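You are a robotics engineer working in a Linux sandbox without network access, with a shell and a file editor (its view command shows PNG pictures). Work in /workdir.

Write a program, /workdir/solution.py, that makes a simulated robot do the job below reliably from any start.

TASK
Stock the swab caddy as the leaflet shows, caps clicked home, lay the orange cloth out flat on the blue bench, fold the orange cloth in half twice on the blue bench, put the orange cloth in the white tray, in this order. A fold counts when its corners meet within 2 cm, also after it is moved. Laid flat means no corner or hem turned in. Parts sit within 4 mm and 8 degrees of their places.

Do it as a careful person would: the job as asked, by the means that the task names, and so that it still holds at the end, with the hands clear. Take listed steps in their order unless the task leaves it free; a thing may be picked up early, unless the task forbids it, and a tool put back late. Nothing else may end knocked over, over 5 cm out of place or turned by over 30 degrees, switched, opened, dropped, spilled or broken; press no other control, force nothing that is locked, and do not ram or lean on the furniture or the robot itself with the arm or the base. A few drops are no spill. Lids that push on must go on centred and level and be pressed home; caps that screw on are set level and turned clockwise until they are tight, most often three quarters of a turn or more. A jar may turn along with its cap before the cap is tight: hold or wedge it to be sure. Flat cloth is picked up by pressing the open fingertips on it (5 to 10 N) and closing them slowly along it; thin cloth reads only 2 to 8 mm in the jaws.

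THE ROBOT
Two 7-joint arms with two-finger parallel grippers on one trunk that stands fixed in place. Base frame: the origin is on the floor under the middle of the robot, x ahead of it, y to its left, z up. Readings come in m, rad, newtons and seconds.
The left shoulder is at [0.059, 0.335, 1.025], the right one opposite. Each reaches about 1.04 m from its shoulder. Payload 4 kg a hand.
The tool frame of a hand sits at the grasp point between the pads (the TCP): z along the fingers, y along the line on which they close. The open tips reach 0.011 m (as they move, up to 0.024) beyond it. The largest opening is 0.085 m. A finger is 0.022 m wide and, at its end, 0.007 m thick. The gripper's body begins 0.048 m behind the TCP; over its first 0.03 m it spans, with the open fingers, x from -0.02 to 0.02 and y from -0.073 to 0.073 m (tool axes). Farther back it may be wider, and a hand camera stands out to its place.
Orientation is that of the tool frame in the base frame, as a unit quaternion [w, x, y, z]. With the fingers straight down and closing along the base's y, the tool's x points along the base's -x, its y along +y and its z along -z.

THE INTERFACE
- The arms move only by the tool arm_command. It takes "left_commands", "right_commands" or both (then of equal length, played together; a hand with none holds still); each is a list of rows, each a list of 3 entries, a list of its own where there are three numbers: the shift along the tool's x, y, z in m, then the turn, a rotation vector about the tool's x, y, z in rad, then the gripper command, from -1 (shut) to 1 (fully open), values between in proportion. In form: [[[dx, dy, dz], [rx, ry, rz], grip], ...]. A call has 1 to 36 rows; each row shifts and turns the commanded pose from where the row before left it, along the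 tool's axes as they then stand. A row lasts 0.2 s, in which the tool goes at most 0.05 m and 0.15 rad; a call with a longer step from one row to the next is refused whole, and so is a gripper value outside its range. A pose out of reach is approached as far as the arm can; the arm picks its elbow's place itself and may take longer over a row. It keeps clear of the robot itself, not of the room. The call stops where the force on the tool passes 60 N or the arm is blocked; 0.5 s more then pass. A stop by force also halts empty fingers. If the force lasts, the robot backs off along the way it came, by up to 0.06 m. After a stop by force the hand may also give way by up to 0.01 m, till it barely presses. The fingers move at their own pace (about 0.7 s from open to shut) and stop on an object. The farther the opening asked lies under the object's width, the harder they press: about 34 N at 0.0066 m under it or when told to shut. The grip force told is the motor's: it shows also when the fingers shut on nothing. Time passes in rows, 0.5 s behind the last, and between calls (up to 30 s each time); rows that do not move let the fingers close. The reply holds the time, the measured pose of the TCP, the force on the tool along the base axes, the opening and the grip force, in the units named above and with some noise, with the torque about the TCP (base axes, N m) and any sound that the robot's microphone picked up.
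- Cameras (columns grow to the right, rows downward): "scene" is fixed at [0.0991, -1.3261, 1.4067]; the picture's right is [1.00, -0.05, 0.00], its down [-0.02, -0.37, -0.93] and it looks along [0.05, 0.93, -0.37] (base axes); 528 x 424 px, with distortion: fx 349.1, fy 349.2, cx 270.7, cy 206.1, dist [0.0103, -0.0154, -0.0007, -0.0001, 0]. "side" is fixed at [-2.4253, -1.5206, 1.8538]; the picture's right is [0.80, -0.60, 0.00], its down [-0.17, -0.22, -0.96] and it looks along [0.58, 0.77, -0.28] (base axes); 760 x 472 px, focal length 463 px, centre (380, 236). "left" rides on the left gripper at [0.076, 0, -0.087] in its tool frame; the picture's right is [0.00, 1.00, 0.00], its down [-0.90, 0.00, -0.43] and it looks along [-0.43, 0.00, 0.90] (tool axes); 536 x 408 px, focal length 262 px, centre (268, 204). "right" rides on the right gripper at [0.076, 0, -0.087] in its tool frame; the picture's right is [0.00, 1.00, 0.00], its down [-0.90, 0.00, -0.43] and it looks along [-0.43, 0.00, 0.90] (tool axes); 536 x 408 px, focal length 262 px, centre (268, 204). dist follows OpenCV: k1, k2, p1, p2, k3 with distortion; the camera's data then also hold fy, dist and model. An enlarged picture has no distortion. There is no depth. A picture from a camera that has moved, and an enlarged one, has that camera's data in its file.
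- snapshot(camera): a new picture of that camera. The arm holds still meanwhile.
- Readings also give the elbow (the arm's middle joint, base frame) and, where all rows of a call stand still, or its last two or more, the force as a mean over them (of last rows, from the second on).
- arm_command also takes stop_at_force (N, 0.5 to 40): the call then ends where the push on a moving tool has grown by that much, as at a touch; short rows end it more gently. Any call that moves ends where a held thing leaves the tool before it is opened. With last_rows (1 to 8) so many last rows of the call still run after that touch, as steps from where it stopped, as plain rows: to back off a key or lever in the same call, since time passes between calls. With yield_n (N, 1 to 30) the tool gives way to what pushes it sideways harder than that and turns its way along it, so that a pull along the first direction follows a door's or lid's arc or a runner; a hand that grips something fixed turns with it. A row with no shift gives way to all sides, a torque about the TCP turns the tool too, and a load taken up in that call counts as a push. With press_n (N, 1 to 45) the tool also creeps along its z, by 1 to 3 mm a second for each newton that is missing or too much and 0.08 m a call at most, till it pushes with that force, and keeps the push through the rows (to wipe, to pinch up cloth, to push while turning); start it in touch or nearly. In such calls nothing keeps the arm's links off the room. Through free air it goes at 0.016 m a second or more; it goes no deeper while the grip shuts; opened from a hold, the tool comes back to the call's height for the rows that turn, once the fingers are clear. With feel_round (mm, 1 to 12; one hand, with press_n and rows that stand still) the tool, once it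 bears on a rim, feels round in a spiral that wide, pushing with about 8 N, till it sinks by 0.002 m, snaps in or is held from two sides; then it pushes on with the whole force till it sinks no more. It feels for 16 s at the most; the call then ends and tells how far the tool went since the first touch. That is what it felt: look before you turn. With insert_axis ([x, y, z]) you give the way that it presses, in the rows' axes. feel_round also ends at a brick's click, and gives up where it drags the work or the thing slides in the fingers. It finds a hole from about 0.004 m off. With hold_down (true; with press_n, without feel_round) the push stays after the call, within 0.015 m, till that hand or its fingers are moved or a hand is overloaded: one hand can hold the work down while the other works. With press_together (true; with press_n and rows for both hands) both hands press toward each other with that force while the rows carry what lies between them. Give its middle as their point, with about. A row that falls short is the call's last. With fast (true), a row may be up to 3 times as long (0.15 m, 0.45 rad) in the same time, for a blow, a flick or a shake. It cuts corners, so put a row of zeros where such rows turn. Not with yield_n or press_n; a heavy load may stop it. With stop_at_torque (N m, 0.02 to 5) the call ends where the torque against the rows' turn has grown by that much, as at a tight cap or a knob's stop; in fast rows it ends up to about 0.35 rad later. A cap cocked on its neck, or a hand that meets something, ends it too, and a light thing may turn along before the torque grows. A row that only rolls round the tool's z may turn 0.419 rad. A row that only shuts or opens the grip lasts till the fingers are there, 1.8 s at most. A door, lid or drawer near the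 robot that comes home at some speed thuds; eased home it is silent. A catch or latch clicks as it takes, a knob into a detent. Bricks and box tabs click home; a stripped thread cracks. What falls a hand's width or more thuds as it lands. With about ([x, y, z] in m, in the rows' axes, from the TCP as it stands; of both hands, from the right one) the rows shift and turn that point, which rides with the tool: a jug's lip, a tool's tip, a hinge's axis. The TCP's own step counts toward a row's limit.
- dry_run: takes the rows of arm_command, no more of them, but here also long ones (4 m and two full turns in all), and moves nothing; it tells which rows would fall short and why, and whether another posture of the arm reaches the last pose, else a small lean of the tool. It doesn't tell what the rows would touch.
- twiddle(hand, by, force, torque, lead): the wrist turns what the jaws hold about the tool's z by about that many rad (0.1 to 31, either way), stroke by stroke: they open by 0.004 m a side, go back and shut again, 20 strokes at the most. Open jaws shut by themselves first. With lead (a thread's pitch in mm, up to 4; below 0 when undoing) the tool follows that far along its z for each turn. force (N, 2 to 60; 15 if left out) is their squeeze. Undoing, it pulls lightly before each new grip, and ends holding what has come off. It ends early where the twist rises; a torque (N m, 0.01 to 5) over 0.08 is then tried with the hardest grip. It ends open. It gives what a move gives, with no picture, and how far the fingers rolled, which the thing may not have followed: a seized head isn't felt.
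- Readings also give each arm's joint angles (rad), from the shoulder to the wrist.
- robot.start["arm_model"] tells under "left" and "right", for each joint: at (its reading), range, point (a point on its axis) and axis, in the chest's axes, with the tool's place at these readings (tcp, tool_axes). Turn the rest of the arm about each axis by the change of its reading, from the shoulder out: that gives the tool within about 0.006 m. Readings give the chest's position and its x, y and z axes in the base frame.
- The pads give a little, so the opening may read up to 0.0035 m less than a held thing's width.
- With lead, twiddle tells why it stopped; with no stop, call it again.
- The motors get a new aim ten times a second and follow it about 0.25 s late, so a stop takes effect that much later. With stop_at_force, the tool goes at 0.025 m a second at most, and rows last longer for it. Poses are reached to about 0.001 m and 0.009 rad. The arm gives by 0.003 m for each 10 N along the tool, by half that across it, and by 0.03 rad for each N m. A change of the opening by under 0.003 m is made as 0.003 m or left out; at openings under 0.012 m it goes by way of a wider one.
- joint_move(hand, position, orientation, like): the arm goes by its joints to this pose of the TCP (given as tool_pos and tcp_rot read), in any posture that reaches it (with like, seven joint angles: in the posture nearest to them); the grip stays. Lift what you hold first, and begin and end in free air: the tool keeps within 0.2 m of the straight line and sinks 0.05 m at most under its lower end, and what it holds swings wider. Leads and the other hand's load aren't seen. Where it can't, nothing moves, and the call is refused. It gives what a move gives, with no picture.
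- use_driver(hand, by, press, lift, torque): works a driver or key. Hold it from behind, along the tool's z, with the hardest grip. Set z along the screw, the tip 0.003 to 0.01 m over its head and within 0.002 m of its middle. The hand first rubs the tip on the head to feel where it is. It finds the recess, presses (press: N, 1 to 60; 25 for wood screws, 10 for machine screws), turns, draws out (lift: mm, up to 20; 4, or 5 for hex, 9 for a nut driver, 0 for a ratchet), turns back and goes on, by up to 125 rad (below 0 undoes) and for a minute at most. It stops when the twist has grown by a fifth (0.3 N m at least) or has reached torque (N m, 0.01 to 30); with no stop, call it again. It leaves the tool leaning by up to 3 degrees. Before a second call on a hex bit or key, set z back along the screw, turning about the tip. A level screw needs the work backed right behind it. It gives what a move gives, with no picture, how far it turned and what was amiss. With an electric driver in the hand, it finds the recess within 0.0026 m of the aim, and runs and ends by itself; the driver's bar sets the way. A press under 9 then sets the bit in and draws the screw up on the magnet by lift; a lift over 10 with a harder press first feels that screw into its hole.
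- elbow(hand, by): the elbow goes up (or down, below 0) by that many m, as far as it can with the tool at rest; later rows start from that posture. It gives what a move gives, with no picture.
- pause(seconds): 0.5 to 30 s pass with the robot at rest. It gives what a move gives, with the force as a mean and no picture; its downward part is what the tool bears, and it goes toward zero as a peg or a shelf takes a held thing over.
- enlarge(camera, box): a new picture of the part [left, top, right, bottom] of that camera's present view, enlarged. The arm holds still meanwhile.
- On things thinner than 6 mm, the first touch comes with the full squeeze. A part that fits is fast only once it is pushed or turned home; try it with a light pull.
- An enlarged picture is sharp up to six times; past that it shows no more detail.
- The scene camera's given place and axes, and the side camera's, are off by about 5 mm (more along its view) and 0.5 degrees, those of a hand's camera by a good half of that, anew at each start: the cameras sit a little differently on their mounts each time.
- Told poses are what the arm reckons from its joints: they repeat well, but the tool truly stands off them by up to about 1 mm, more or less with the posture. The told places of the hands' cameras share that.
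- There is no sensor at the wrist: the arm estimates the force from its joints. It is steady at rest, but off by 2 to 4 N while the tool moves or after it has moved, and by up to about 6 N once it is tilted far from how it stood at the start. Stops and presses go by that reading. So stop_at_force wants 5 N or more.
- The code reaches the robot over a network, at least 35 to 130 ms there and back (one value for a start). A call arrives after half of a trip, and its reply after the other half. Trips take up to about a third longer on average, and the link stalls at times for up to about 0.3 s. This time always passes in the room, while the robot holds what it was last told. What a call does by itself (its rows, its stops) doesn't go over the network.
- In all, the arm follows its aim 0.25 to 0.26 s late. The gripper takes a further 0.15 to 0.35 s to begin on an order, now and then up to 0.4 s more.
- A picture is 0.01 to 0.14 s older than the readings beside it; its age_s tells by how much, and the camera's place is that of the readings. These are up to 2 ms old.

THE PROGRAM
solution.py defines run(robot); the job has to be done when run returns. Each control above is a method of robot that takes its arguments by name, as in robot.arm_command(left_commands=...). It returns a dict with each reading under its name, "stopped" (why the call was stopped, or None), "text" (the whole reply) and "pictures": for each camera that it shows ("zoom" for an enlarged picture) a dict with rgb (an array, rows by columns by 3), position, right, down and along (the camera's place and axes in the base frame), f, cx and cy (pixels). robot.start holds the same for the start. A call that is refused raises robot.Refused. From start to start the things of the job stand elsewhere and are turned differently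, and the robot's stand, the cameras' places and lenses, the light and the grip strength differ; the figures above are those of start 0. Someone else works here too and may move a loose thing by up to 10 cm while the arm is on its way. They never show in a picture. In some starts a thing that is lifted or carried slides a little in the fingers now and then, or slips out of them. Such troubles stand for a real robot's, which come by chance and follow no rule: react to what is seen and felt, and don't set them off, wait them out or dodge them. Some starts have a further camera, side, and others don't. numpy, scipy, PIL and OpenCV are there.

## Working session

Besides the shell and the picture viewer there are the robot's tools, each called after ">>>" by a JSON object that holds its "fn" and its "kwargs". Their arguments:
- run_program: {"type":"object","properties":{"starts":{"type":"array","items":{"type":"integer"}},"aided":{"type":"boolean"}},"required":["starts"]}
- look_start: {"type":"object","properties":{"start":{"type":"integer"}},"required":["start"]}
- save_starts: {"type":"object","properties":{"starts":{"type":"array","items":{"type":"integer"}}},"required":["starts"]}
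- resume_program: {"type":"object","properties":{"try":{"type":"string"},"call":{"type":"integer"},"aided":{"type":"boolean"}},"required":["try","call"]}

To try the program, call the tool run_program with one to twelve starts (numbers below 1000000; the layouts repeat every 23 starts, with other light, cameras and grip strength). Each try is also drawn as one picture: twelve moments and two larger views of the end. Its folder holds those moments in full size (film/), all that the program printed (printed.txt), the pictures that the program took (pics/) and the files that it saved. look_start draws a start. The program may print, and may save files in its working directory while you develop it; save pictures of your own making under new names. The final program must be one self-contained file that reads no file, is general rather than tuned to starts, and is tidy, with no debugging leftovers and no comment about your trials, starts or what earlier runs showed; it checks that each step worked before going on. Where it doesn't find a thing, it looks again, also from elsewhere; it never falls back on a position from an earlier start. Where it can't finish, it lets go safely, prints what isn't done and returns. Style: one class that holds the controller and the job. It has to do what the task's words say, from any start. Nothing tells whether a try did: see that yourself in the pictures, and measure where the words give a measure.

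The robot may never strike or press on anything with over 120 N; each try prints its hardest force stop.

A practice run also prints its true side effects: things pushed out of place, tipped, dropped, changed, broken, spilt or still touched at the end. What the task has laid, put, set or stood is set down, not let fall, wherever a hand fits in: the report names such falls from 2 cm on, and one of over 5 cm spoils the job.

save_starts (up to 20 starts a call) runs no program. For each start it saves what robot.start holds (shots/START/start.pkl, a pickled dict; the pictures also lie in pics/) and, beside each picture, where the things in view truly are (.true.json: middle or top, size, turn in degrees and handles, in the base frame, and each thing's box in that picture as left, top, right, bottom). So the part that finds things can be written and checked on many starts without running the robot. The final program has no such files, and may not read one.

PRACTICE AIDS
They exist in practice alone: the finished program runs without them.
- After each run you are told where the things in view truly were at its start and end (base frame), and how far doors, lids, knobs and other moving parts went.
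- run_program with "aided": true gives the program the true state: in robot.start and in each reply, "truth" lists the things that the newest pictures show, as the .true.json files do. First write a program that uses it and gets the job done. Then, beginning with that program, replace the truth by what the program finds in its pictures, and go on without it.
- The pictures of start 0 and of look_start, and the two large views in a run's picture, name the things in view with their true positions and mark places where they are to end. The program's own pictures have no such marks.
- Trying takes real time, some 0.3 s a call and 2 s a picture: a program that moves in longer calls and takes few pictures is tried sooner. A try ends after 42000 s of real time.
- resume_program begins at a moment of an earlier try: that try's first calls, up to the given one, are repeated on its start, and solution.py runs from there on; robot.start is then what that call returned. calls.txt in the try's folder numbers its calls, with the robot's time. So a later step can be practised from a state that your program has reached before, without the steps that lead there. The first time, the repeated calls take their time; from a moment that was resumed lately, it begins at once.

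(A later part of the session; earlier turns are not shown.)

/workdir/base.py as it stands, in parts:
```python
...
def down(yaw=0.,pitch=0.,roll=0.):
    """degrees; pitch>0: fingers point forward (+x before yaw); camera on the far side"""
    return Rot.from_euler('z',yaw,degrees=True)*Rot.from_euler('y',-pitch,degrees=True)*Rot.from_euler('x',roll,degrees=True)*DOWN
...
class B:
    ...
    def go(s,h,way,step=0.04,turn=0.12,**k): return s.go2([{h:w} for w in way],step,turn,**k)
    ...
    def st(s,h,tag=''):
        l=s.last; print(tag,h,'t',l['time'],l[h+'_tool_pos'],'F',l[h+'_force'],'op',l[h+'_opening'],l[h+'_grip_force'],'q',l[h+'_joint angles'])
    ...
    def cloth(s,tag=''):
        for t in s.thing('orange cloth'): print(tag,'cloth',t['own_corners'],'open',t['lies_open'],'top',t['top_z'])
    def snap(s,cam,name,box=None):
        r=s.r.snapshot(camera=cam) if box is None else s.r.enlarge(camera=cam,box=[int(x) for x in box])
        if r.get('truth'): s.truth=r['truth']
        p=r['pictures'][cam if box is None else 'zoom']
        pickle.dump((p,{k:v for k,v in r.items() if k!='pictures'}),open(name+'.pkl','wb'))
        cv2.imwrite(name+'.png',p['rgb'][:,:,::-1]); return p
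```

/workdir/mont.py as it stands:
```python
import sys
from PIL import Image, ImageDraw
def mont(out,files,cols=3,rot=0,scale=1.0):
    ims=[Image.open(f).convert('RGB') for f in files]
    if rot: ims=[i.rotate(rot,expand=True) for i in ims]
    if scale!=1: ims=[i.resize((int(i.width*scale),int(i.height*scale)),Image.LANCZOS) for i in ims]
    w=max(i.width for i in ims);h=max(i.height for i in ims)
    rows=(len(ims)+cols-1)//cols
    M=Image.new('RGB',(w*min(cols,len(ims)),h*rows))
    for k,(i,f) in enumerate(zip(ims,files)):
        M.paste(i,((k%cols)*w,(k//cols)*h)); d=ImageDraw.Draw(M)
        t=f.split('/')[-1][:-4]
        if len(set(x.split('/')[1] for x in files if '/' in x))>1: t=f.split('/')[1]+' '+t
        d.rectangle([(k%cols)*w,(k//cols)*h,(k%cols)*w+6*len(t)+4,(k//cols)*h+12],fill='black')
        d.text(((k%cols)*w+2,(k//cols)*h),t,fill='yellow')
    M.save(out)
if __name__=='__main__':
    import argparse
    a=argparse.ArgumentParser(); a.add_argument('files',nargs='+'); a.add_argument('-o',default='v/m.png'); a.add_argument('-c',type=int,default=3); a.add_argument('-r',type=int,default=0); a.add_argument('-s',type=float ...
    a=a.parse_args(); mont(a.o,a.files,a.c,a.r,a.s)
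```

>>> {"fn": "run_program", "kwargs": {"starts": [0], "aided": true}}

```text
start 0: the program ran to its end; ended at 42 s after 19 calls; force stops 0; side effects: cad cloth is still touched; picture: runs/004_start0/film.png
truly, at the start (base frame, m): alcohol spray middle [0.685, 0.375, 0.799], turned -90.0 degrees; swab tube middle [0.6, 0.375, 0.785], turned -90.0 degrees; swab tube middle [0.6, 0.325, 0.785], turned -90.0 degrees; inspection torch middle [0.685, 0.25, 0.79], turned -90.0 degrees; die brush middle [0.689, 0.19, 0.754], turned -90.0 degrees; test strip vial middle [0.733, 0.33, 0.776], turned -90.0 degrees; spray cap middle [0.685, 0.312, 0.762], turned -90.0 degrees; test swab middle [0.599, 0.258, 0.786], turned -90.0 degrees; test swab middle [0.602, 0.204, 0.786], turned -90.0 degrees; orange cloth middle [0.745, -0.081, 0.76], its own corners [[0.823, -0.037, 0.741], [0.801, -0.12, 0.741], [0.777, -0.109, 0.786], [0.709, 0.019, 0.741]], 24% lying open; blue bench top [0.81, 0.05, 0.74], turned -90.0 degrees; white tray top [0.756, -0.316, 0.744], turned -116.0 degrees; caddy board middle [0.71, 0.29, 0.769], turned -90.0 degrees; swab caddy middle [0.81, 0.29, 0.765], turned -90.0 degrees
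truly, at the end (base frame, m): alcohol spray middle [0.685, 0.375, 0.799], turned -90.0 degrees; swab tube middle [0.6, 0.375, 0.785], turned -90.0 degrees; swab tube middle [0.6, 0.325, 0.785], turned -90.0 degrees; inspection torch middle [0.685, 0.25, 0.79], turned -90.0 degrees; die brush middle [0.689, 0.19, 0.754], turned -90.0 degrees; test strip vial middle [0.733, 0.33, 0.776], turned -90.0 degrees; spray cap middle [0.685, 0.312, 0.762], turned -90.0 degrees; test swab middle [0.599, 0.258, 0.786], turned -90.0 degrees; test swab middle [0.602, 0.204, 0.786], turned -90.0 degrees; orange cloth middle [0.705, -0.018, 0.954], its own corners [[0.7, 0.032, 0.881], [0.702, -0.083, 0.771], [0.641, 0.009, 0.885], [0.681, -0.002, 1.111]], 14% lying open; blue bench top [0.81, 0.05, 0.74], turned -90.0 degrees; white tray top [0.756, -0.316, 0.744], turned -116.0 degrees; cloth tray middle [0.756, -0.316, 0.752], turned -116.0 degrees
truly, parts that move: pink mailer back wall turns from 90 (shut) to 0 (open) degrees: -0 at the start, -0 to -0 on the way, -0 at the end; pink mailer left outer wall turns from 90 (shut) to 0 (open) degrees: -0 at the start, -0 to -0 on the way, -0 at the end
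 left t 9.3 [0.5502, 0.2498, 1.0] F [0.3, 0.0, -0.1] op 0.0852 0.0 q [-0.161, 0.415, -0.497, 1.557, 0.278, 1.061, -0.401]
 right t 18.4 [0.5497, -0.2498, 0.9998] F [0.3, 0.3, 0.8] op 0.0852 0.0 q [-0.141, 0.41, -0.468, 1.559, 0.265, 1.061, -0.387]
 right t 21.0 [0.7003, -0.0813, 0.9824] F [1.3, -0.2, -0.6] op 0.0852 0.0 q [0.126, 0.707, -0.489, 1.215, 0.464, 0.871, -0.321]
 cloth [[0.823, -0.037, 0.741], [0.801, -0.12, 0.741], [0.777, -0.109, 0.786], [0.709, 0.019, 0.741]] open 0.24 top 0.799
 left t 27.1 [0.7115, 0.0013, 0.7799] F [-0.5, 0.0, 0.1] op 0.03 0.1 q [0.281, 1.129, -0.469, 0.96, 0.531, 0.885, -0.209]
   | stopped in row 5 (left hand): the force on the tool changed by as much as was asked; the commanded pose now lies on the row's line, as far along as the tool got
stopped stopped in row 5 (left hand): the force on the tool changed by as much as was asked; the commanded pose now lies on the row's line, as far along as the tool got
 left t 28.8 [0.7114, 0.0013, 0.7676] F [0.2, -0.6, 2.2] op 0.03 0.0 q [0.283, 1.145, -0.461, 0.965, 0.532, 0.862, -0.213]
   | stopped in row 12 (left hand): the held thing left the tool; the commanded pose is now the measured one
stopped stopped in row 12 (left hand): the held thing left the tool; the commanded pose is now the measured one
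 left t 33.6 [0.7135, -0.0014, 0.768] F [1.3, 0.7, 3.0] op 0.004 0.4 q [0.283, 1.147, -0.461, 0.963, 0.527, 0.853, -0.215]
 cloth [[0.823, -0.037, 0.741], [0.801, -0.121, 0.741], [0.759, -0.108, 0.788], [0.7, 0.005, 0.741]] open 0.24 top 0.8
 left t 35.3 [0.7112, 0.0008, 0.7993] F [0.4, 0.9, 1.3] op 0.0023 33.8 q [0.283, 1.103, -0.468, 0.949, 0.51, 0.916, -0.202]
 cloth [[0.823, -0.037, 0.741], [0.801, -0.121, 0.741], [0.759, -0.111, 0.786], [0.704, 0.006, 0.761]] open 0.25 top 0.802
 left t 38.5 [0.6798, -0.002, 1.1504] F [0.3, 0.2, -1.4] op 0.0023 33.8 q [0.265, 0.661, -0.565, 0.791, 0.415, 1.248, -0.143]
 cloth [[0.717, 0.043, 0.884], [0.689, -0.084, 0.772], [0.644, 0.029, 0.886], [0.681, -0.002, 1.111]] open 0.15 top 1.14
 cloth [[0.721, 0.032, 0.881], [0.7, -0.084, 0.772], [0.66, 0.009, 0.882], [0.681, -0.002, 1.111]] open 0.14 top 1.14
 cloth [[0.699, 0.032, 0.881], [0.701, -0.084, 0.772], [0.64, 0.009, 0.885], [0.681, -0.002, 1.111]] open 0.14 top 1.14
```

```bash
cd /workdir; R=$(ls -d runs/* | tail -1); cat $R/printed.txt; python3 mont.py $R/a?.png
```

```text
 left t 9.3 [0.5502, 0.2498, 1.0] F [0.3, 0.0, -0.1] op 0.0852 0.0 q [-0.161, 0.415, -0.497, 1.557, 0.278, 1.061, -0.401]
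 right t 18.4 [0.5497, -0.2498, 0.9998] F [0.3, 0.3, 0.8] op 0.0852 0.0 q [-0.141, 0.41, -0.468, 1.559, 0.265, 1.061, -0.387]
 right t 21.0 [0.7003, -0.0813, 0.9824] F [1.3, -0.2, -0.6] op 0.0852 0.0 q [0.126, 0.707, -0.489, 1.215, 0.464, 0.871, -0.321]
 cloth [[0.823, -0.037, 0.741], [0.801, -0.12, 0.741], [0.777, -0.109, 0.786], [0.709, 0.019, 0.741]] open 0.24 top 0.799
 left t 27.1 [0.7115, 0.0013, 0.7799] F [-0.5, 0.0, 0.1] op 0.03 0.1 q [0.281, 1.129, -0.469, 0.96, 0.531, 0.885, -0.209]
   | stopped in row 5 (left hand): the force on the tool changed by as much as was asked; the commanded pose now lies on the row's line, as far along as the tool got
stopped stopped in row 5 (left hand): the force on the tool changed by as much as was asked; the commanded pose now lies on the row's line, as far along as the tool got
 left t 28.8 [0.7114, 0.0013, 0.7676] F [0.2, -0.6, 2.2] op 0.03 0.0 q [0.283, 1.145, -0.461, 0.965, 0.532, 0.862, -0.213]
   | stopped in row 12 (left hand): the held thing left the tool; the commanded pose is now the measured one
stopped stopped in row 12 (left hand): the held thing left the tool; the commanded pose is now the measured one
 left t 33.6 [0.7135, -0.0014, 0.768] F [1.3, 0.7, 3.0] op 0.004 0.4 q [0.283, 1.147, -0.461, 0.963, 0.527, 0.853, -0.215]
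 cloth [[0.823, -0.037, 0.741], [0.801, -0.121, 0.741], [0.759, -0.108, 0.788], [0.7, 0.005, 0.741]] open 0.24 top 0.8
 left t 35.3 [0.7112, 0.0008, 0.7993] F [0.4, 0.9, 1.3] op 0.0023 33.8 q [0.283, 1.103, -0.468, 0.949, 0.51, 0.916, -0.202]
 cloth [[0.823, -0.037, 0.741], [0.801, -0.121, 0.741], [0.759, -0.111, 0.786], [0.704, 0.006, 0.761]] open 0.25 top 0.802
 left t 38.5 [0.6798, -0.002, 1.1504] F [0.3, 0.2, -1.4] op 0.0023 33.8 q [0.265, 0.661, -0.565, 0.791, 0.415, 1.248, -0.143]
 cloth [[0.717, 0.043, 0.884], [0.689, -0.084, 0.772], [0.644, 0.029, 0.886], [0.681, -0.002, 1.111]] open 0.15 top 1.14
 cloth [[0.721, 0.032, 0.881], [0.7, -0.084, 0.772], [0.66, 0.009, 0.882], [0.681, -0.002, 1.111]] open 0.14 top 1.14
 cloth [[0.699, 0.032, 0.881], [0.701, -0.084, 0.772], [0.64, 0.009, 0.885], [0.681, -0.002, 1.111]] open 0.14 top 1.14
```

View /workdir/v/m.png

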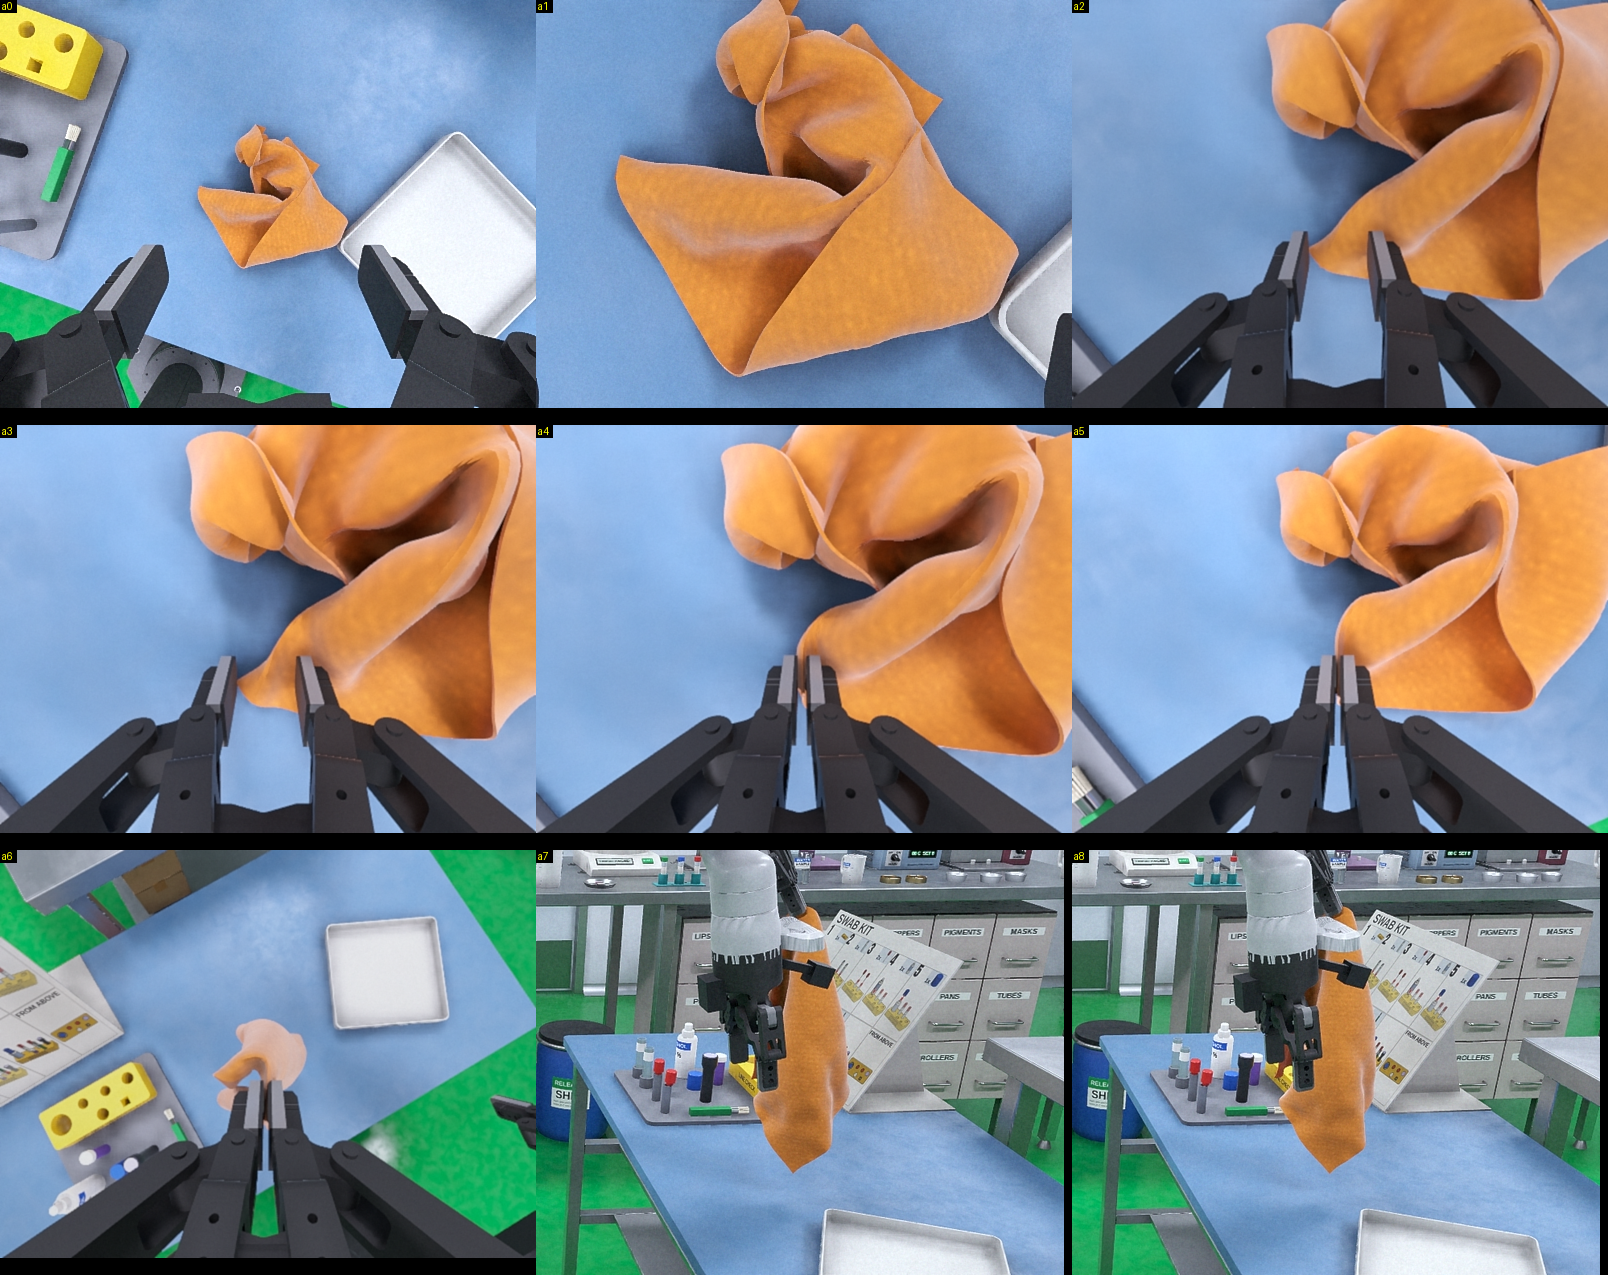

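```bash
cd /workdir; cat runs/004_start0/calls.txt | tail -4; cat > e3.py <<'E'
def run(robot):
    b=B(robot)
    b.grip['left']=-1
    b.go('right',[([0.62,-0.28,1.0],down(60,40))]); b.st('right')
    k=0
    for yaw in (-30,60,-120):
        for d in (-1,1):
            R=down(yaw,0)
            R=Rot.from_euler('y',-20,degrees=True)*Rot.from_euler('z',-15,degrees=True)*R
            x0=0.72-d*0.12
            R0=Rot.from_euler('z',-25,degrees=True)*Rot.from_euler('y',-30,degrees=True)*down(yaw+25,0)
            if d<0:
                b.go('left',[([0.72,0.03,1.13],R0)],step=0.03)
                b.snap('right',f'h{k}'); b.cloth('hang')
                b.go('left',[([0.82,0.03,1.11],R0),([0.80,0.03,1.06],R0),([0.54,0.03,0.80],down(yaw,0))],step=0.025)
            else:
                b.go('left',[([0.60,0.03,1.13],down(yaw,0))],step=0.03)
                b.snap('right',f'h{k}'); b.cloth('hang')
                b.go('left',[([0.55,0.03,1.11],None),([0.58,0.03,1.06],None),([0.86,0.03,0.81],R0)],step=0.025)
            b.st('left')
            b.snap('right',f'l{k}'); b.cloth('laid')
            k+=1
E
cat base.py e3.py > solution.py
```

```text
16 38.6 s snapshot
17 38.8 s enlarge
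18 41.4 s pause
19 41.6 s enlarge
```

>>> {"fn": "resume_program", "kwargs": {"try": "004_start0", "call": 19, "aided": true}}

```text
start 0: the program ran to its end; ended at 93 s after 25 calls; force stops 0; side effects: cad cloth is still touched; picture: runs/005_start0/film.png
truly, at the start (base frame, m): alcohol spray middle [0.685, 0.375, 0.799], turned -90.0 degrees; swab tube middle [0.6, 0.375, 0.785], turned -90.0 degrees; swab tube middle [0.6, 0.325, 0.785], turned -90.0 degrees; inspection torch middle [0.685, 0.25, 0.79], turned -90.0 degrees; die brush middle [0.689, 0.19, 0.754], turned -90.0 degrees; test strip vial middle [0.733, 0.33, 0.776], turned -90.0 degrees; spray cap middle [0.685, 0.312, 0.762], turned -90.0 degrees; test swab middle [0.599, 0.258, 0.786], turned -90.0 degrees; test swab middle [0.602, 0.204, 0.786], turned -90.0 degrees; orange cloth middle [0.745, -0.081, 0.76], its own corners [[0.823, -0.037, 0.741], [0.801, -0.12, 0.741], [0.777, -0.109, 0.786], [0.709, 0.019, 0.741]], 24% lying open; blue bench top [0.81, 0.05, 0.74], turned -90.0 degrees; white tray top [0.756, -0.316, 0.744], turned -116.0 degrees; caddy board middle [0.71, 0.29, 0.769], turned -90.0 degrees; swab caddy middle [0.81, 0.29, 0.765], turned -90.0 degrees
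truly, at the end (base frame, m): alcohol spray middle [0.685, 0.375, 0.799], turned -90.0 degrees; swab tube middle [0.6, 0.375, 0.785], turned -90.0 degrees; swab tube middle [0.6, 0.325, 0.785], turned -90.0 degrees; inspection torch middle [0.685, 0.25, 0.79], turned -90.0 degrees; die brush middle [0.689, 0.19, 0.754], turned -90.0 degrees; test strip vial middle [0.733, 0.33, 0.776], turned -90.0 degrees; spray cap middle [0.685, 0.312, 0.762], turned -90.0 degrees; test swab middle [0.599, 0.258, 0.786], turned -90.0 degrees; test swab middle [0.602, 0.204, 0.786], turned -90.0 degrees; orange cloth middle [0.709, 0.028, 0.756], its own corners [[0.678, 0.018, 0.741], [0.547, 0.057, 0.743], [0.758, 0.008, 0.741], [0.88, 0.038, 0.776]], 45% lying open; blue bench top [0.81, 0.05, 0.74], turned -90.0 degrees; white tray top [0.756, -0.316, 0.744], turned -116.0 degrees; swab caddy middle [0.81, 0.29, 0.765], turned -90.0 degrees; cloth tray middle [0.756, -0.316, 0.752], turned -116.0 degrees; caddy board middle [0.71, 0.29, 0.769], turned -90.0 degrees; pink mailer back wall middle [0.871, 0.137, 0.501], turned to -0.0 degrees (shut 90.0, open 0.0)
truly, parts that move: pink mailer back wall turns from 90 (shut) to 0 (open) degrees: -0 at the start, -0 to -0 on the way, -0 at the end
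shoulder); short by 0.017 m and 0.052 rad)
hang cloth [[0.731, 0.07, 0.844], [0.701, -0.056, 0.741], [0.651, 0.047, 0.854], [0.697, 0.037, 1.08]] open 0.15 top 1.107
 left t 58.4 [0.8591, 0.0301, 0.8107] F [1.2, 1.0, -0.8] op 0.0023 33.5 q [0.295, 1.244, -0.168, 0.6, 0.126, 0.784, 0.152]
laid cloth [[0.683, 0.066, 0.741], [0.627, -0.098, 0.742], [0.641, 0.083, 0.741], [0.861, 0.032, 0.771]] open 0.37 top 0.8
hang cloth [[0.698, -0.002, 0.852], [0.784, 0.021, 0.741], [0.742, -0.05, 0.879], [0.724, 0.006, 1.096]] open 0.14 top 1.119
   | left hand out of reach, approached as far as the arm can: row 5 (row 5: joint 4 at its end (1 is at the shoulder); short by 0.02 m and 0.0 rad)
 left t 64.5 [0.8007, 0.0306, 1.1133] F [-0.3, 0.3, 0.2] op 0.0023 33.9 q [0.375, 1.047, 0.223, 0.037, -0.251, 1.531, -1.426]
laid cloth [[0.781, 0.024, 0.831], [0.886, 0.001, 0.741], [0.824, -0.038, 0.862], [0.805, 0.007, 1.081]] open 0.15 top 1.103
   | left hand out of reach, approached as far as the arm can: row 4 (row 4: joint 4 at its end (1 is at the shoulder); short by 0.027 m and 0.087 rad)
hang cloth [[0.682, 0.036, 0.835], [0.785, 0.002, 0.741], [0.72, -0.048, 0.867], [0.711, 0.011, 1.084]] open 0.15 top 1.109
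 left t 74.1 [0.8589, 0.0285, 0.809] F [2.1, 0.9, 0.6] op 0.0023 33.6 q [0.454, 1.253, 0.456, 0.609, -0.614, 0.841, -1.157]
laid cloth [[0.634, 0.004, 0.747], [0.687, -0.017, 0.741], [0.659, -0.077, 0.743], [0.854, 0.01, 0.779]] open 0.34 top 0.799
hang cloth [[0.77, 0.045, 0.851], [0.656, 0.031, 0.741], [0.798, -0.002, 0.876], [0.745, 0.035, 1.099]] open 0.16 top 1.119
   | left hand out of reach, approached as far as the arm can: row 5 (row 5: joint 4 at its end (1 is at the shoulder); short by 0.02 m and 0.0 rad)
 left t 83.3 [0.7997, 0.0298, 1.1124] F [1.9, 1.1, 0.4] op 0.0023 34.2 q [0.377, 1.028, 0.115, 0.087, -0.143, 1.503, 1.717]
laid cloth [[0.838, 0.046, 0.833], [0.736, 0.017, 0.741], [0.881, 0.021, 0.856], [0.824, 0.036, 1.081]] open 0.17 top 1.103
   | left hand out of reach, approached as far as the arm can: row 4 (row 4: joint 4 at its end (1 is at the shoulder); short by 0.017 m and 0.052 rad)
hang cloth [[0.729, 0.048, 0.836], [0.634, 0.023, 0.741], [0.769, 0.012, 0.859], [0.722, 0.04, 1.085]] open 0.16 top 1.109
 left t 93.1 [0.859, 0.0307, 0.809] F [1.4, 0.5, 0.1] op 0.0023 33.7 q [0.445, 1.25, 0.417, 0.607, -0.562, 0.834, 1.969]
laid cloth [[0.678, 0.018, 0.741], [0.547, 0.057, 0.743], [0.758, 0.008, 0.741], [0.88, 0.038, 0.776]] open 0.45 top 0.8
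```

```bash
cd /workdir; R=$(ls -d runs/* | tail -1); python3 mont.py -c 4 -s 0.75 $R/h?.png $R/l?.png
```

```text
(no output)
```

View /workdir/v/m.png

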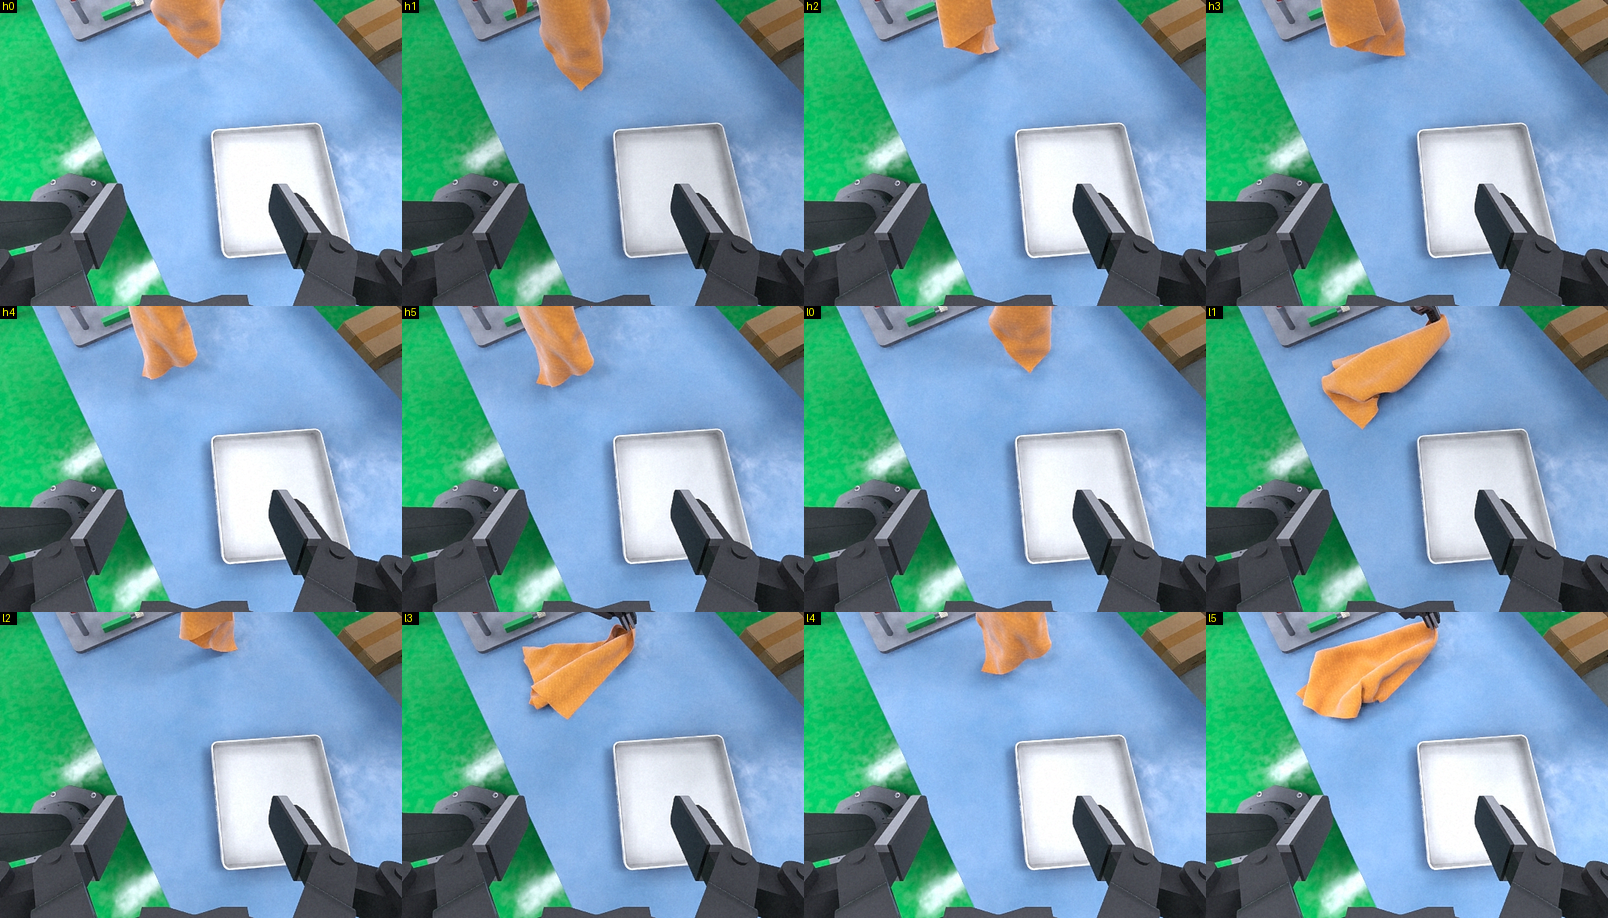

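```bash
cd /workdir; cat >> base.py <<'E'
def lean(spin,tilt,heading):
    """spin: heading of tool x if upright; fingers tilted by tilt toward heading (degrees)"""
    a=np.radians(heading); ax=np.array([np.sin(a),-np.cos(a),0])
    return Rot.from_rotvec(ax*np.radians(tilt))*down(spin)
def reach(h,p,R):
    w=np.array(p)-0.3095*R.apply([0,0,1]); return np.linalg.norm(w-[0.059,0.335 if h=='left' else -0.335,1.025])
E
cat > e3.py <<'E'
def run(robot):
    b=B(robot)
    b.grip['left']=-1
    b.go('right',[([0.60,-0.25,1.0],down(40,30))]); b.st('right')
    k=0
    for spin in (-30,30,90,-90):
        R0=lean(spin,40,-40)
        R1=lean(spin,30,-60)
        print(reach('left',[0.66,-0.10,1.14],R0))
        b.go('left',[([0.66,0.0,1.14],R0),([0.66,-0.10,1.14],R0),([0.66,-0.10,1.095],R0)],step=0.03)
        b.cloth('hang')
        b.go('left',[([0.66,-0.02,1.05],R0),([0.66,0.10,0.92],R1),([0.66,0.18,0.81],R1)],step=0.025)
        b.st('left')
        b.go('right',[([0.62,-0.08,0.96],down(60,20))])
        b.snap('right',f'l{k}'); b.cloth('laid')
        b.go('right',[([0.60,-0.25,1.0],down(40,30))])
        k+=1
E
cat base.py e3.py > solution.py
```

```text
(no output)
```

>>> {"fn": "resume_program", "kwargs": {"try": "004_start0", "call": 19, "aided": true}}

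```text
start 0: the program ran to its end; ended at 92 s after 21 calls; force stops 0; side effects: cad cloth is still touched; picture: runs/006_start0/film.png
truly, at the start (base frame, m): alcohol spray middle [0.685, 0.375, 0.799], turned -90.0 degrees; swab tube middle [0.6, 0.375, 0.785], turned -90.0 degrees; swab tube middle [0.6, 0.325, 0.785], turned -90.0 degrees; inspection torch middle [0.685, 0.25, 0.79], turned -90.0 degrees; die brush middle [0.689, 0.19, 0.754], turned -90.0 degrees; test strip vial middle [0.733, 0.33, 0.776], turned -90.0 degrees; spray cap middle [0.685, 0.312, 0.762], turned -90.0 degrees; test swab middle [0.599, 0.258, 0.786], turned -90.0 degrees; test swab middle [0.602, 0.204, 0.786], turned -90.0 degrees; orange cloth middle [0.745, -0.081, 0.76], its own corners [[0.823, -0.037, 0.741], [0.801, -0.12, 0.741], [0.777, -0.109, 0.786], [0.709, 0.019, 0.741]], 24% lying open; blue bench top [0.81, 0.05, 0.74], turned -90.0 degrees; white tray top [0.756, -0.316, 0.744], turned -116.0 degrees; caddy board middle [0.71, 0.29, 0.769], turned -90.0 degrees; swab caddy middle [0.81, 0.29, 0.765], turned -90.0 degrees
truly, at the end (base frame, m): alcohol spray middle [0.685, 0.375, 0.799], turned -90.0 degrees; swab tube middle [0.6, 0.375, 0.785], turned -90.0 degrees; swab tube middle [0.6, 0.325, 0.785], turned -90.0 degrees; inspection torch middle [0.685, 0.25, 0.79], turned -90.0 degrees; die brush middle [0.689, 0.19, 0.754], turned -90.0 degrees; test strip vial middle [0.733, 0.33, 0.776], turned -90.0 degrees; spray cap middle [0.685, 0.312, 0.762], turned -90.0 degrees; test swab middle [0.599, 0.258, 0.786], turned -90.0 degrees; test swab middle [0.602, 0.204, 0.786], turned -90.0 degrees; orange cloth middle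 [0.669, 0.017, 0.846], its own corners [[0.63, -0.026, 0.753], [0.766, -0.059, 0.752], [0.629, -0.001, 0.817], [0.694, 0.045, 1.014]], 15% lying open; blue bench top [0.81, 0.05, 0.74], turned -90.0 degrees; white tray top [0.756, -0.316, 0.744], turned -116.0 degrees; cloth tray middle [0.756, -0.316, 0.752], turned -116.0 degrees; caddy board middle [0.71, 0.29, 0.769], turned -90.0 degrees; swab caddy middle [0.81, 0.29, 0.765], turned -90.0 degrees
truly, parts that move: pink mailer left outer wall turns from 90 (shut) to 0 (open) degrees: -0 at the start, -0 to -0 on the way, -0 at the end
 right t 43.8 [0.6, -0.2502, 1.0] F [0.1, -1.9, -0.1] op 0.0852 0.0 q [-0.632, 0.494, -0.859, 1.7, 0.122, 0.658, 0.536]
0.6477149945996643
hang cloth [[0.699, 0.032, 0.881], [0.701, -0.084, 0.772], [0.64, 0.009, 0.885], [0.681, -0.002, 1.111]] open 0.14 top 1.14
 left t 50.3 [0.6593, 0.1806, 0.8087] F [1.6, -1.0, 0.4] op 0.0023 34.0 q [-0.405, 1.002, -0.792, 1.545, 0.412, 0.506, 0.188]
laid cloth [[0.715, 0.036, 0.741], [0.651, -0.153, 0.742], [0.616, -0.004, 0.741], [0.653, 0.173, 0.77]] open 0.38 top 0.798
0.6477149945996643
hang cloth [[0.715, 0.036, 0.741], [0.651, -0.153, 0.742], [0.616, -0.004, 0.741], [0.653, 0.173, 0.77]] open 0.38 top 0.798
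 left t 62.8 [0.6597, 0.179, 0.8091] F [2.3, -0.8, -0.1] op 0.0023 33.9 q [-0.332, 0.941, -0.634, 1.557, 0.108, 0.461, -0.616]
laid cloth [[0.658, 0.041, 0.741], [0.751, -0.14, 0.741], [0.62, 0.008, 0.741], [0.65, 0.156, 0.777]] open 0.4 top 0.801
0.6477149945996643
hang cloth [[0.658, 0.041, 0.741], [0.751, -0.14, 0.741], [0.62, 0.008, 0.741], [0.65, 0.156, 0.777]] open 0.4 top 0.801
 left t 76.5 [0.6603, 0.1789, 0.8096] F [1.3, 0.0, 0.1] op 0.0023 34.2 q [-0.253, 0.899, -0.485, 1.555, -0.164, 0.473, -1.443]
laid cloth [[0.646, 0.045, 0.741], [0.679, -0.137, 0.741], [0.624, 0.046, 0.741], [0.655, 0.151, 0.788]] open 0.31 top 0.802
0.6477149945996643
   | left hand out of reach, approached as far as the arm can: row 18 (row 18: joint 7 at its end (1 is at the shoulder); short by 0.007 m and 0.052 rad)
hang cloth [[0.646, 0.045, 0.741], [0.679, -0.137, 0.741], [0.624, 0.046, 0.741], [0.655, 0.151, 0.788]] open 0.31 top 0.802
   | left hand out of reach, approached as far as the arm can: row 1 (row 1: joint 7 at its end (1 is at the shoulder); short by 0.008 m and 0.105 rad)
 left t 86.5 [0.66, 0.0578, 1.032] F [2.8, 0.4, -1.2] op 0.0023 33.6 q [0.955, 0.833, 1.391, 1.548, -1.555, 1.347, -3.065]
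laid cloth [[0.63, -0.026, 0.753], [0.766, -0.059, 0.752], [0.629, -0.001, 0.817], [0.694, 0.045, 1.014]] open 0.15 top 1.025
```

```bash
cd /workdir; R=$(ls -d runs/* | tail -1); cat $R/printed.txt | grep -v hang;  python3 mont.py -c 2 $R/l?.png
```

```text
 right t 43.8 [0.6, -0.2502, 1.0] F [0.1, -1.9, -0.1] op 0.0852 0.0 q [-0.632, 0.494, -0.859, 1.7, 0.122, 0.658, 0.536]
0.6477149945996643
 left t 50.3 [0.6593, 0.1806, 0.8087] F [1.6, -1.0, 0.4] op 0.0023 34.0 q [-0.405, 1.002, -0.792, 1.545, 0.412, 0.506, 0.188]
laid cloth [[0.715, 0.036, 0.741], [0.651, -0.153, 0.742], [0.616, -0.004, 0.741], [0.653, 0.173, 0.77]] open 0.38 top 0.798
0.6477149945996643
 left t 62.8 [0.6597, 0.179, 0.8091] F [2.3, -0.8, -0.1] op 0.0023 33.9 q [-0.332, 0.941, -0.634, 1.557, 0.108, 0.461, -0.616]
laid cloth [[0.658, 0.041, 0.741], [0.751, -0.14, 0.741], [0.62, 0.008, 0.741], [0.65, 0.156, 0.777]] open 0.4 top 0.801
0.6477149945996643
 left t 76.5 [0.6603, 0.1789, 0.8096] F [1.3, 0.0, 0.1] op 0.0023 34.2 q [-0.253, 0.899, -0.485, 1.555, -0.164, 0.473, -1.443]
laid cloth [[0.646, 0.045, 0.741], [0.679, -0.137, 0.741], [0.624, 0.046, 0.741], [0.655, 0.151, 0.788]] open 0.31 top 0.802
0.6477149945996643
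   | left hand out of reach, approached as far as the arm can: row 18 (row 18: joint 7 at its end (1 is at the shoulder); short by 0.007 m and 0.052 rad)
   | left hand out of reach, approached as far as the arm can: row 1 (row 1: joint 7 at its end (1 is at the shoulder); short by 0.008 m and 0.105 rad)
 left t 86.5 [0.66, 0.0578, 1.032] F [2.8, 0.4, -1.2] op 0.0023 33.6 q [0.955, 0.833, 1.391, 1.548, -1.555, 1.347, -3.065]
laid cloth [[0.63, -0.026, 0.753], [0.766, -0.059, 0.752], [0.629, -0.001, 0.817], [0.694, 0.045, 1.014]] open 0.15 top 1.025
```

View /workdir/v/m.png

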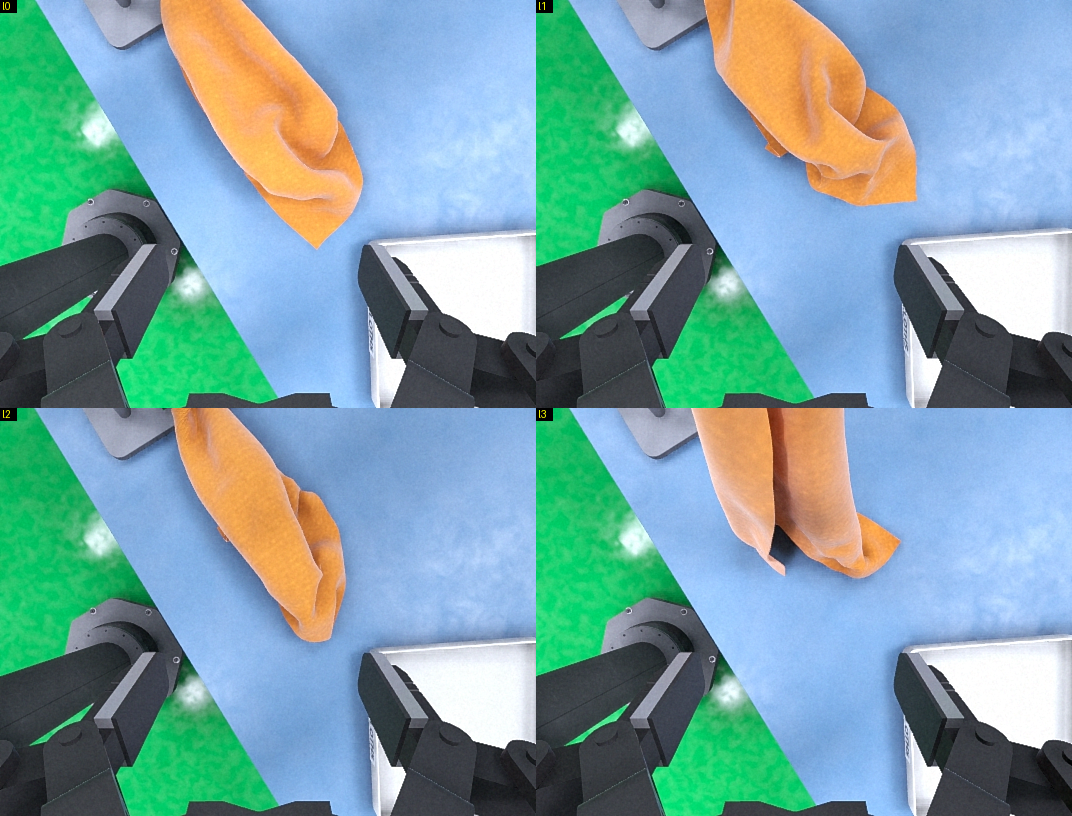

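```bash
cd /workdir; cat > base.py <<'E'
import numpy as np, cv2, pickle
from scipy.spatial.transform import Rotation as Rot
np.set_printoptions(precision=4,suppress=True,linewidth=160)
def rot_of(q): return Rot.from_quat([q[1],q[2],q[3],q[0]])
def quat_of(R):
    q=R.as_quat(); return [float(q[3]),float(q[0]),float(q[1]),float(q[2])]
DOWN=rot_of([0,1,0,0])
def unit(a): return np.array([np.cos(np.radians(a)),np.sin(np.radians(a))])
def ang(v): return float(np.degrees(np.arctan2(v[1],v[0])))
def att(spin,tilt=0,heading=None): return np.r_[spin,tilt*unit(spin if heading is None else heading)]
def rot(a): return Rot.from_rotvec([a[2],-a[1],0],degrees=True)*Rot.from_euler('z',a[0],degrees=True)*DOWN
def att_of(R):
    z=R.apply([0,0,1]); t=np.degrees(np.arctan2(np.hypot(z[0],z[1]),-z[2])); l=t*unit(ang(z))
    x=(Rot.from_rotvec([l[1],-l[0],0],degrees=True).inv()*R).apply([1,0,0]); return np.r_[ang(x),l]
def grip_of(w): return float(np.clip(w/0.085*2-1,-1,1))
def reach(h,p,a):
    w=np.array(p)-0.3095*rot(a).apply([0,0,1]); return np.linalg.norm(w-[0.059,0.335 if h=='left' else -0.335,1.025])
LIKE=[-0.1,0.5,-0.6,1.4,0.3,1.1,-0.5]
class B:
    def __init__(s,robot):
        s.r=robot; s.last=robot.start; s.n=0; s.truth=robot.start.get('truth')
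        s.grip={h:(grip_of(robot.start[h+'_opening']) if robot.start[h+'_grip_force']<5 else -1) for h in ('left','right')}
    def pose(s,h): return np.array(s.last[h+'_tool_pos']),att_of(rot_of(s.last[h+'_tcp_rot']))
    def rows2(s,ways,step=0.04,turn=0.13):
        hands=sorted({h for w in ways for h in w}); cur={h:s.pose(h) for h in hands}; out={h:[] for h in hands}
        for w in ways:
            seg={};n=1
            for h in hands:
                p,a=cur[h]; t=w.get(h,(None,None))
                p1=p if t[0] is None else np.array(t[0],float); a1=a if t[1] is None else np.array(t[1],float)
                if len(t)>2 and t[2] is not None: s.grip[h]=grip_of(t[2])
                seg[h]=(p,a,p1,a1); cur[h]=(p1,a1)
                if reach(h,p1,a1)>0.728: print('   ! reach',h,p1,a1,reach(h,p1,a1))
                n=max(n,int(np.ceil(max(np.linalg.norm(p1-p)/step,np.radians(np.linalg.norm(a1-a))/turn))))
            for h in hands:
                p,a,p1,a1=seg[h]
                for i in range(n):
                    R0=rot(a+(a1-a)*i/n); R1=rot(a+(a1-a)*(i+1)/n)
                    out[h].append([R0.inv().apply((p1-p)/n).tolist(),(R0.inv()*R1).as_rotvec().tolist(),s.grip[h]])
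        return out
    def play(s,rows,**k):
        n=len(next(iter(rows.values())))
        for i in range(0,n,36):
            s.last=s.r.arm_command(**{h+'_commands':rows[h][i:i+36] for h in rows},**k)
            for l in s.last['text'].split('\n'):
                if not any(l.startswith(x) for x in ('time','left_','right_','chest','left joints','right joints','truth')): print('   |',l[:130])
            if s.last['stopped']: break
        return s.last
    def go2(s,ways,step=0.04,turn=0.13,**k): return s.play(s.rows2(ways,step,turn),**k)
    def go(s,h,way,step=0.04,turn=0.13,**k): return s.go2([{h:w} for w in way],step,turn,**k)
    def hold(s,hs,ws,**k):
        if isinstance(hs,str): hs=[hs]
        for h in hs: s.grip[h]=grip_of(ws[-1])
        return s.play({h:[[[0,0,0],[0,0,0],grip_of(w)] for w in ws] for h in hs},**k)
    def jm(s,h,p,a,like=None):
        s.last=s.r.joint_move(hand=h,position=list(map(float,p)),orientation=quat_of(rot(a)),like=like or LIKE); return s.last
    def st(s,h,tag=''):
        l=s.last; print(tag,h,'t',l['time'],l[h+'_tool_pos'],'F',l[h+'_force'],'op',l[h+'_opening'],l[h+'_grip_force'],'q',np.round(l[h+'_joint angles'],1))
    def thing(s,name):
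        return [t for t in s.truth if t['name']==name]
    def cloth(s,tag=''):
        for t in s.thing('orange cloth'):
            print(tag,'cloth',t['own_corners'],'open',t['lies_open'],'top',t['top_z']); return np.array(t['own_corners'])
    def snap(s,cam,name,box=None):
        r=s.r.snapshot(camera=cam) if box is None else s.r.enlarge(camera=cam,box=[int(x) for x in box])
        if r.get('truth'): s.truth=r['truth']
        p=r['pictures'][cam if box is None else 'zoom']
        pickle.dump((p,{k:v for k,v in r.items() if k!='pictures'}),open(name+'.pkl','wb'))
        cv2.imwrite(name+'.png',p['rgb'][:,:,::-1]); return p
def project(p,X):
    d=np.asarray(X)-p['position']; z=d@p['along']
    return np.stack([p['cx']+p['f']*(d@p['right'])/z,p['cy']+p['f']*(d@p['down'])/z],-1)
def onplane(p,uv,z):
    uv=np.asarray(uv,float); d=np.multiply.outer((uv[...,0]-p['cx'])/p['f'],p['right'])+np.multiply.outer((uv[...,1]-p['cy'])/p['f'],p['down'])+p['along']
    return p['position']+d*((z-p['position'][2])/d[...,2])[...,None]
def ortho(p,z=0.741,x=(0.48,0.98),y=(-0.3,0.3),res=0.001):
    X,Y=np.meshgrid(np.arange(x[1],x[0],-res),np.arange(y[1],y[0],-res),indexing='ij')
    uv=project(p,np.dstack([X,Y,np.full_like(X,z)])).astype(np.float32)-0.5
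    return cv2.remap(p['rgb'],uv[...,0],uv[...,1],cv2.INTER_LINEAR),X,Y
def orange(im):
    f=im.astype(float)+1; r,g,b=f[...,0],f[...,1],f[...,2]
    return (r>1.12*b)&(g<0.9*r)&(g>0.3*r)&(r>45)&((g-b)<0.75*(r-b))
def outline(p):
    im,X,Y=ortho(p); m=cv2.morphologyEx(orange(im).astype(np.uint8),cv2.MORPH_CLOSE,np.ones((3,3)))
    m[X<0.51]=0
    c=max(cv2.findContours(m,cv2.RETR_EXTERNAL,cv2.CHAIN_APPROX_NONE)[0],key=cv2.contourArea)[:,0]
    P=np.c_[X[c[:,1],c[:,0]],Y[c[:,1],c[:,0]]]
    d=np.r_[0,np.cumsum(np.linalg.norm(np.diff(np.r_[P,P[:1]],axis=0),axis=1))]
    t=np.arange(0,d[-1],0.001); P=np.c_[np.interp(t,d,np.r_[P[:,0],P[0,0]]),np.interp(t,d,np.r_[P[:,1],P[0,1]])]
    return P
def pinch_att(h,q,axis):
    """axis: heading of the closing line"""
    best=None
    for spin in (axis+90-360,axis-90,axis+90,axis-90+360,axis-90-360,axis+90+360):
        home=-20 if h=='left' else 20
        if abs(spin-home)>115: continue
        for tilt in range(-35,36,5):
            a=att(spin,tilt); r=reach(h,[q[0],q[1],0.80],a)
            c=abs(tilt)/30+abs(spin-home)/200+max(0,r-0.69)*100
            if best is None or c<best[0]: best=(c,a)
    return best[1]
def tcp_for(q,a,z=0.741):
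    """TCP for which the lowest fingertip edge touches q"""
    R=rot(a); zt=R.apply([0,0,1]); xt=R.apply([1,0,0]); t=np.hypot(a[1],a[2])
    off=0.0235*zt-0.011*xt*np.sign(xt[2])*min(1,t/8)
    return np.r_[q[:2],z]-off
def pinch(b,targets,w=0.03):
    T={}
    for h,(q,axis) in targets.items():
        a=pinch_att(h,q,axis); T[h]=(tcp_for(q,a),a); print('pinch',h,q,a)
    b.go2([{h:(p+[0,0,0.08],a,w) for h,(p,a) in T.items()},{h:(p+[0,0,0.002],a,w) for h,(p,a) in T.items()}])
    for h in T:
        b.hold(h,[w]*3+list(np.linspace(w,0,8))+[0]*2,press_n=7)
        if b.last['stopped']: b.hold(h,[0,0])
        b.st(h,'pinched')
    return T
E
cat > e4.py <<'E'
def run(robot):
    b=B(robot); b.grip['left']=-1
    p=b.snap('right','a0'); c=b.cloth()
    O=outline(p); i=np.argmin(np.linalg.norm(O-c[1,:2],axis=1)); O=np.roll(O,-i,0)
    best=None
    for sg in (1,-1):
        Q=np.r_[O[:1],O[::sg][1:]] if sg>0 else np.r_[O[:1],O[::-1][:-1]]
        for n in range(30,200):
            d=Q[n]-Q[0]; d/=np.linalg.norm(d); dev=np.abs((Q[:n]-Q[0])@[-d[1],d[0]]).max()
            if dev>0.005: break
        print('hem',sg,n)
        if best is None or n>best[0]: best=(n,Q,d)
    n,Q,d=best; P=Q[n-25]; L=np.linalg.norm(P-Q[0])
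    inw=np.array([-d[1],d[0]]); inw*=np.sign((O.mean(0)-P)@inw)
    pinch(b,{'right':(P+0.01*inw,ang(inw))})
    b.snap('right','a1')
    chord=np.hypot(0.25-0.015-L+0.015,0.25-0.02-0.01); print('L',L,'chord',chord)
    pl,al=b.pose('left'); pr,ar=b.pose('right')
    b.go2([{'left':(pl+[0,-0.02,0.03],None),'right':(pr+[0,0,0.06],None)},{'left':([0.68,chord/2,1.0],att(al[0],30,-20)),'right':([0.68,-chord/2,1.0],att(ar[0],30,20))}],step=0.025)
    b.st('left');b.st('right')
    b.snap('scene','a2',[330,120,480,270]); b.cloth()
    b.go2([{'left':([0.80,chord/2,1.02],None),'right':([0.80,-chord/2,1.02],None)},{'left':([0.80,chord/2,0.95],None),'right':([0.80,-chord/2,0.95],None)},
        {'left':([0.58,chord/2,0.78],att(al[0],0)),'right':([0.58,-chord/2,0.78],att(ar[0],0))}],step=0.025)
    b.hold(['left','right'],[0.04])
    b.go2([{'left':([0.56,chord/2,0.9],None),'right':([0.56,-chord/2,0.9],None)},{'left':([0.5,0.3,1.0],att(0,10),0.085),'right':([0.62,-0.05,1.05],att(0,15),0.085)}])
    b.snap('right','a3'); b.cloth()
E
cat base.py e4.py > solution.py; head -8 runs/006_start0/calls.txt
```

```text
1 9.3 s joint_move
2 18.4 s joint_move
3 21.0 s arm_command
4 21.2 s snapshot
5 21.5 s enlarge
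6 24.1 s arm_command
7 27.1 s arm_command
8 27.3 s snapshot
```

```bash
cd /workdir; sed -n 18,30p runs/006_start0/calls.txt
```

```text
18 41.4 s pause
19 41.6 s enlarge
20 43.8 s arm_command
21 46.1 s arm_command
22 50.3 s arm_command
23 52.1 s arm_command
24 52.3 s snapshot
25 54.0 s arm_command
26 58.4 s arm_command
27 62.8 s arm_command
28 65.2 s arm_command
29 65.3 s snapshot
30 67.8 s arm_command
```

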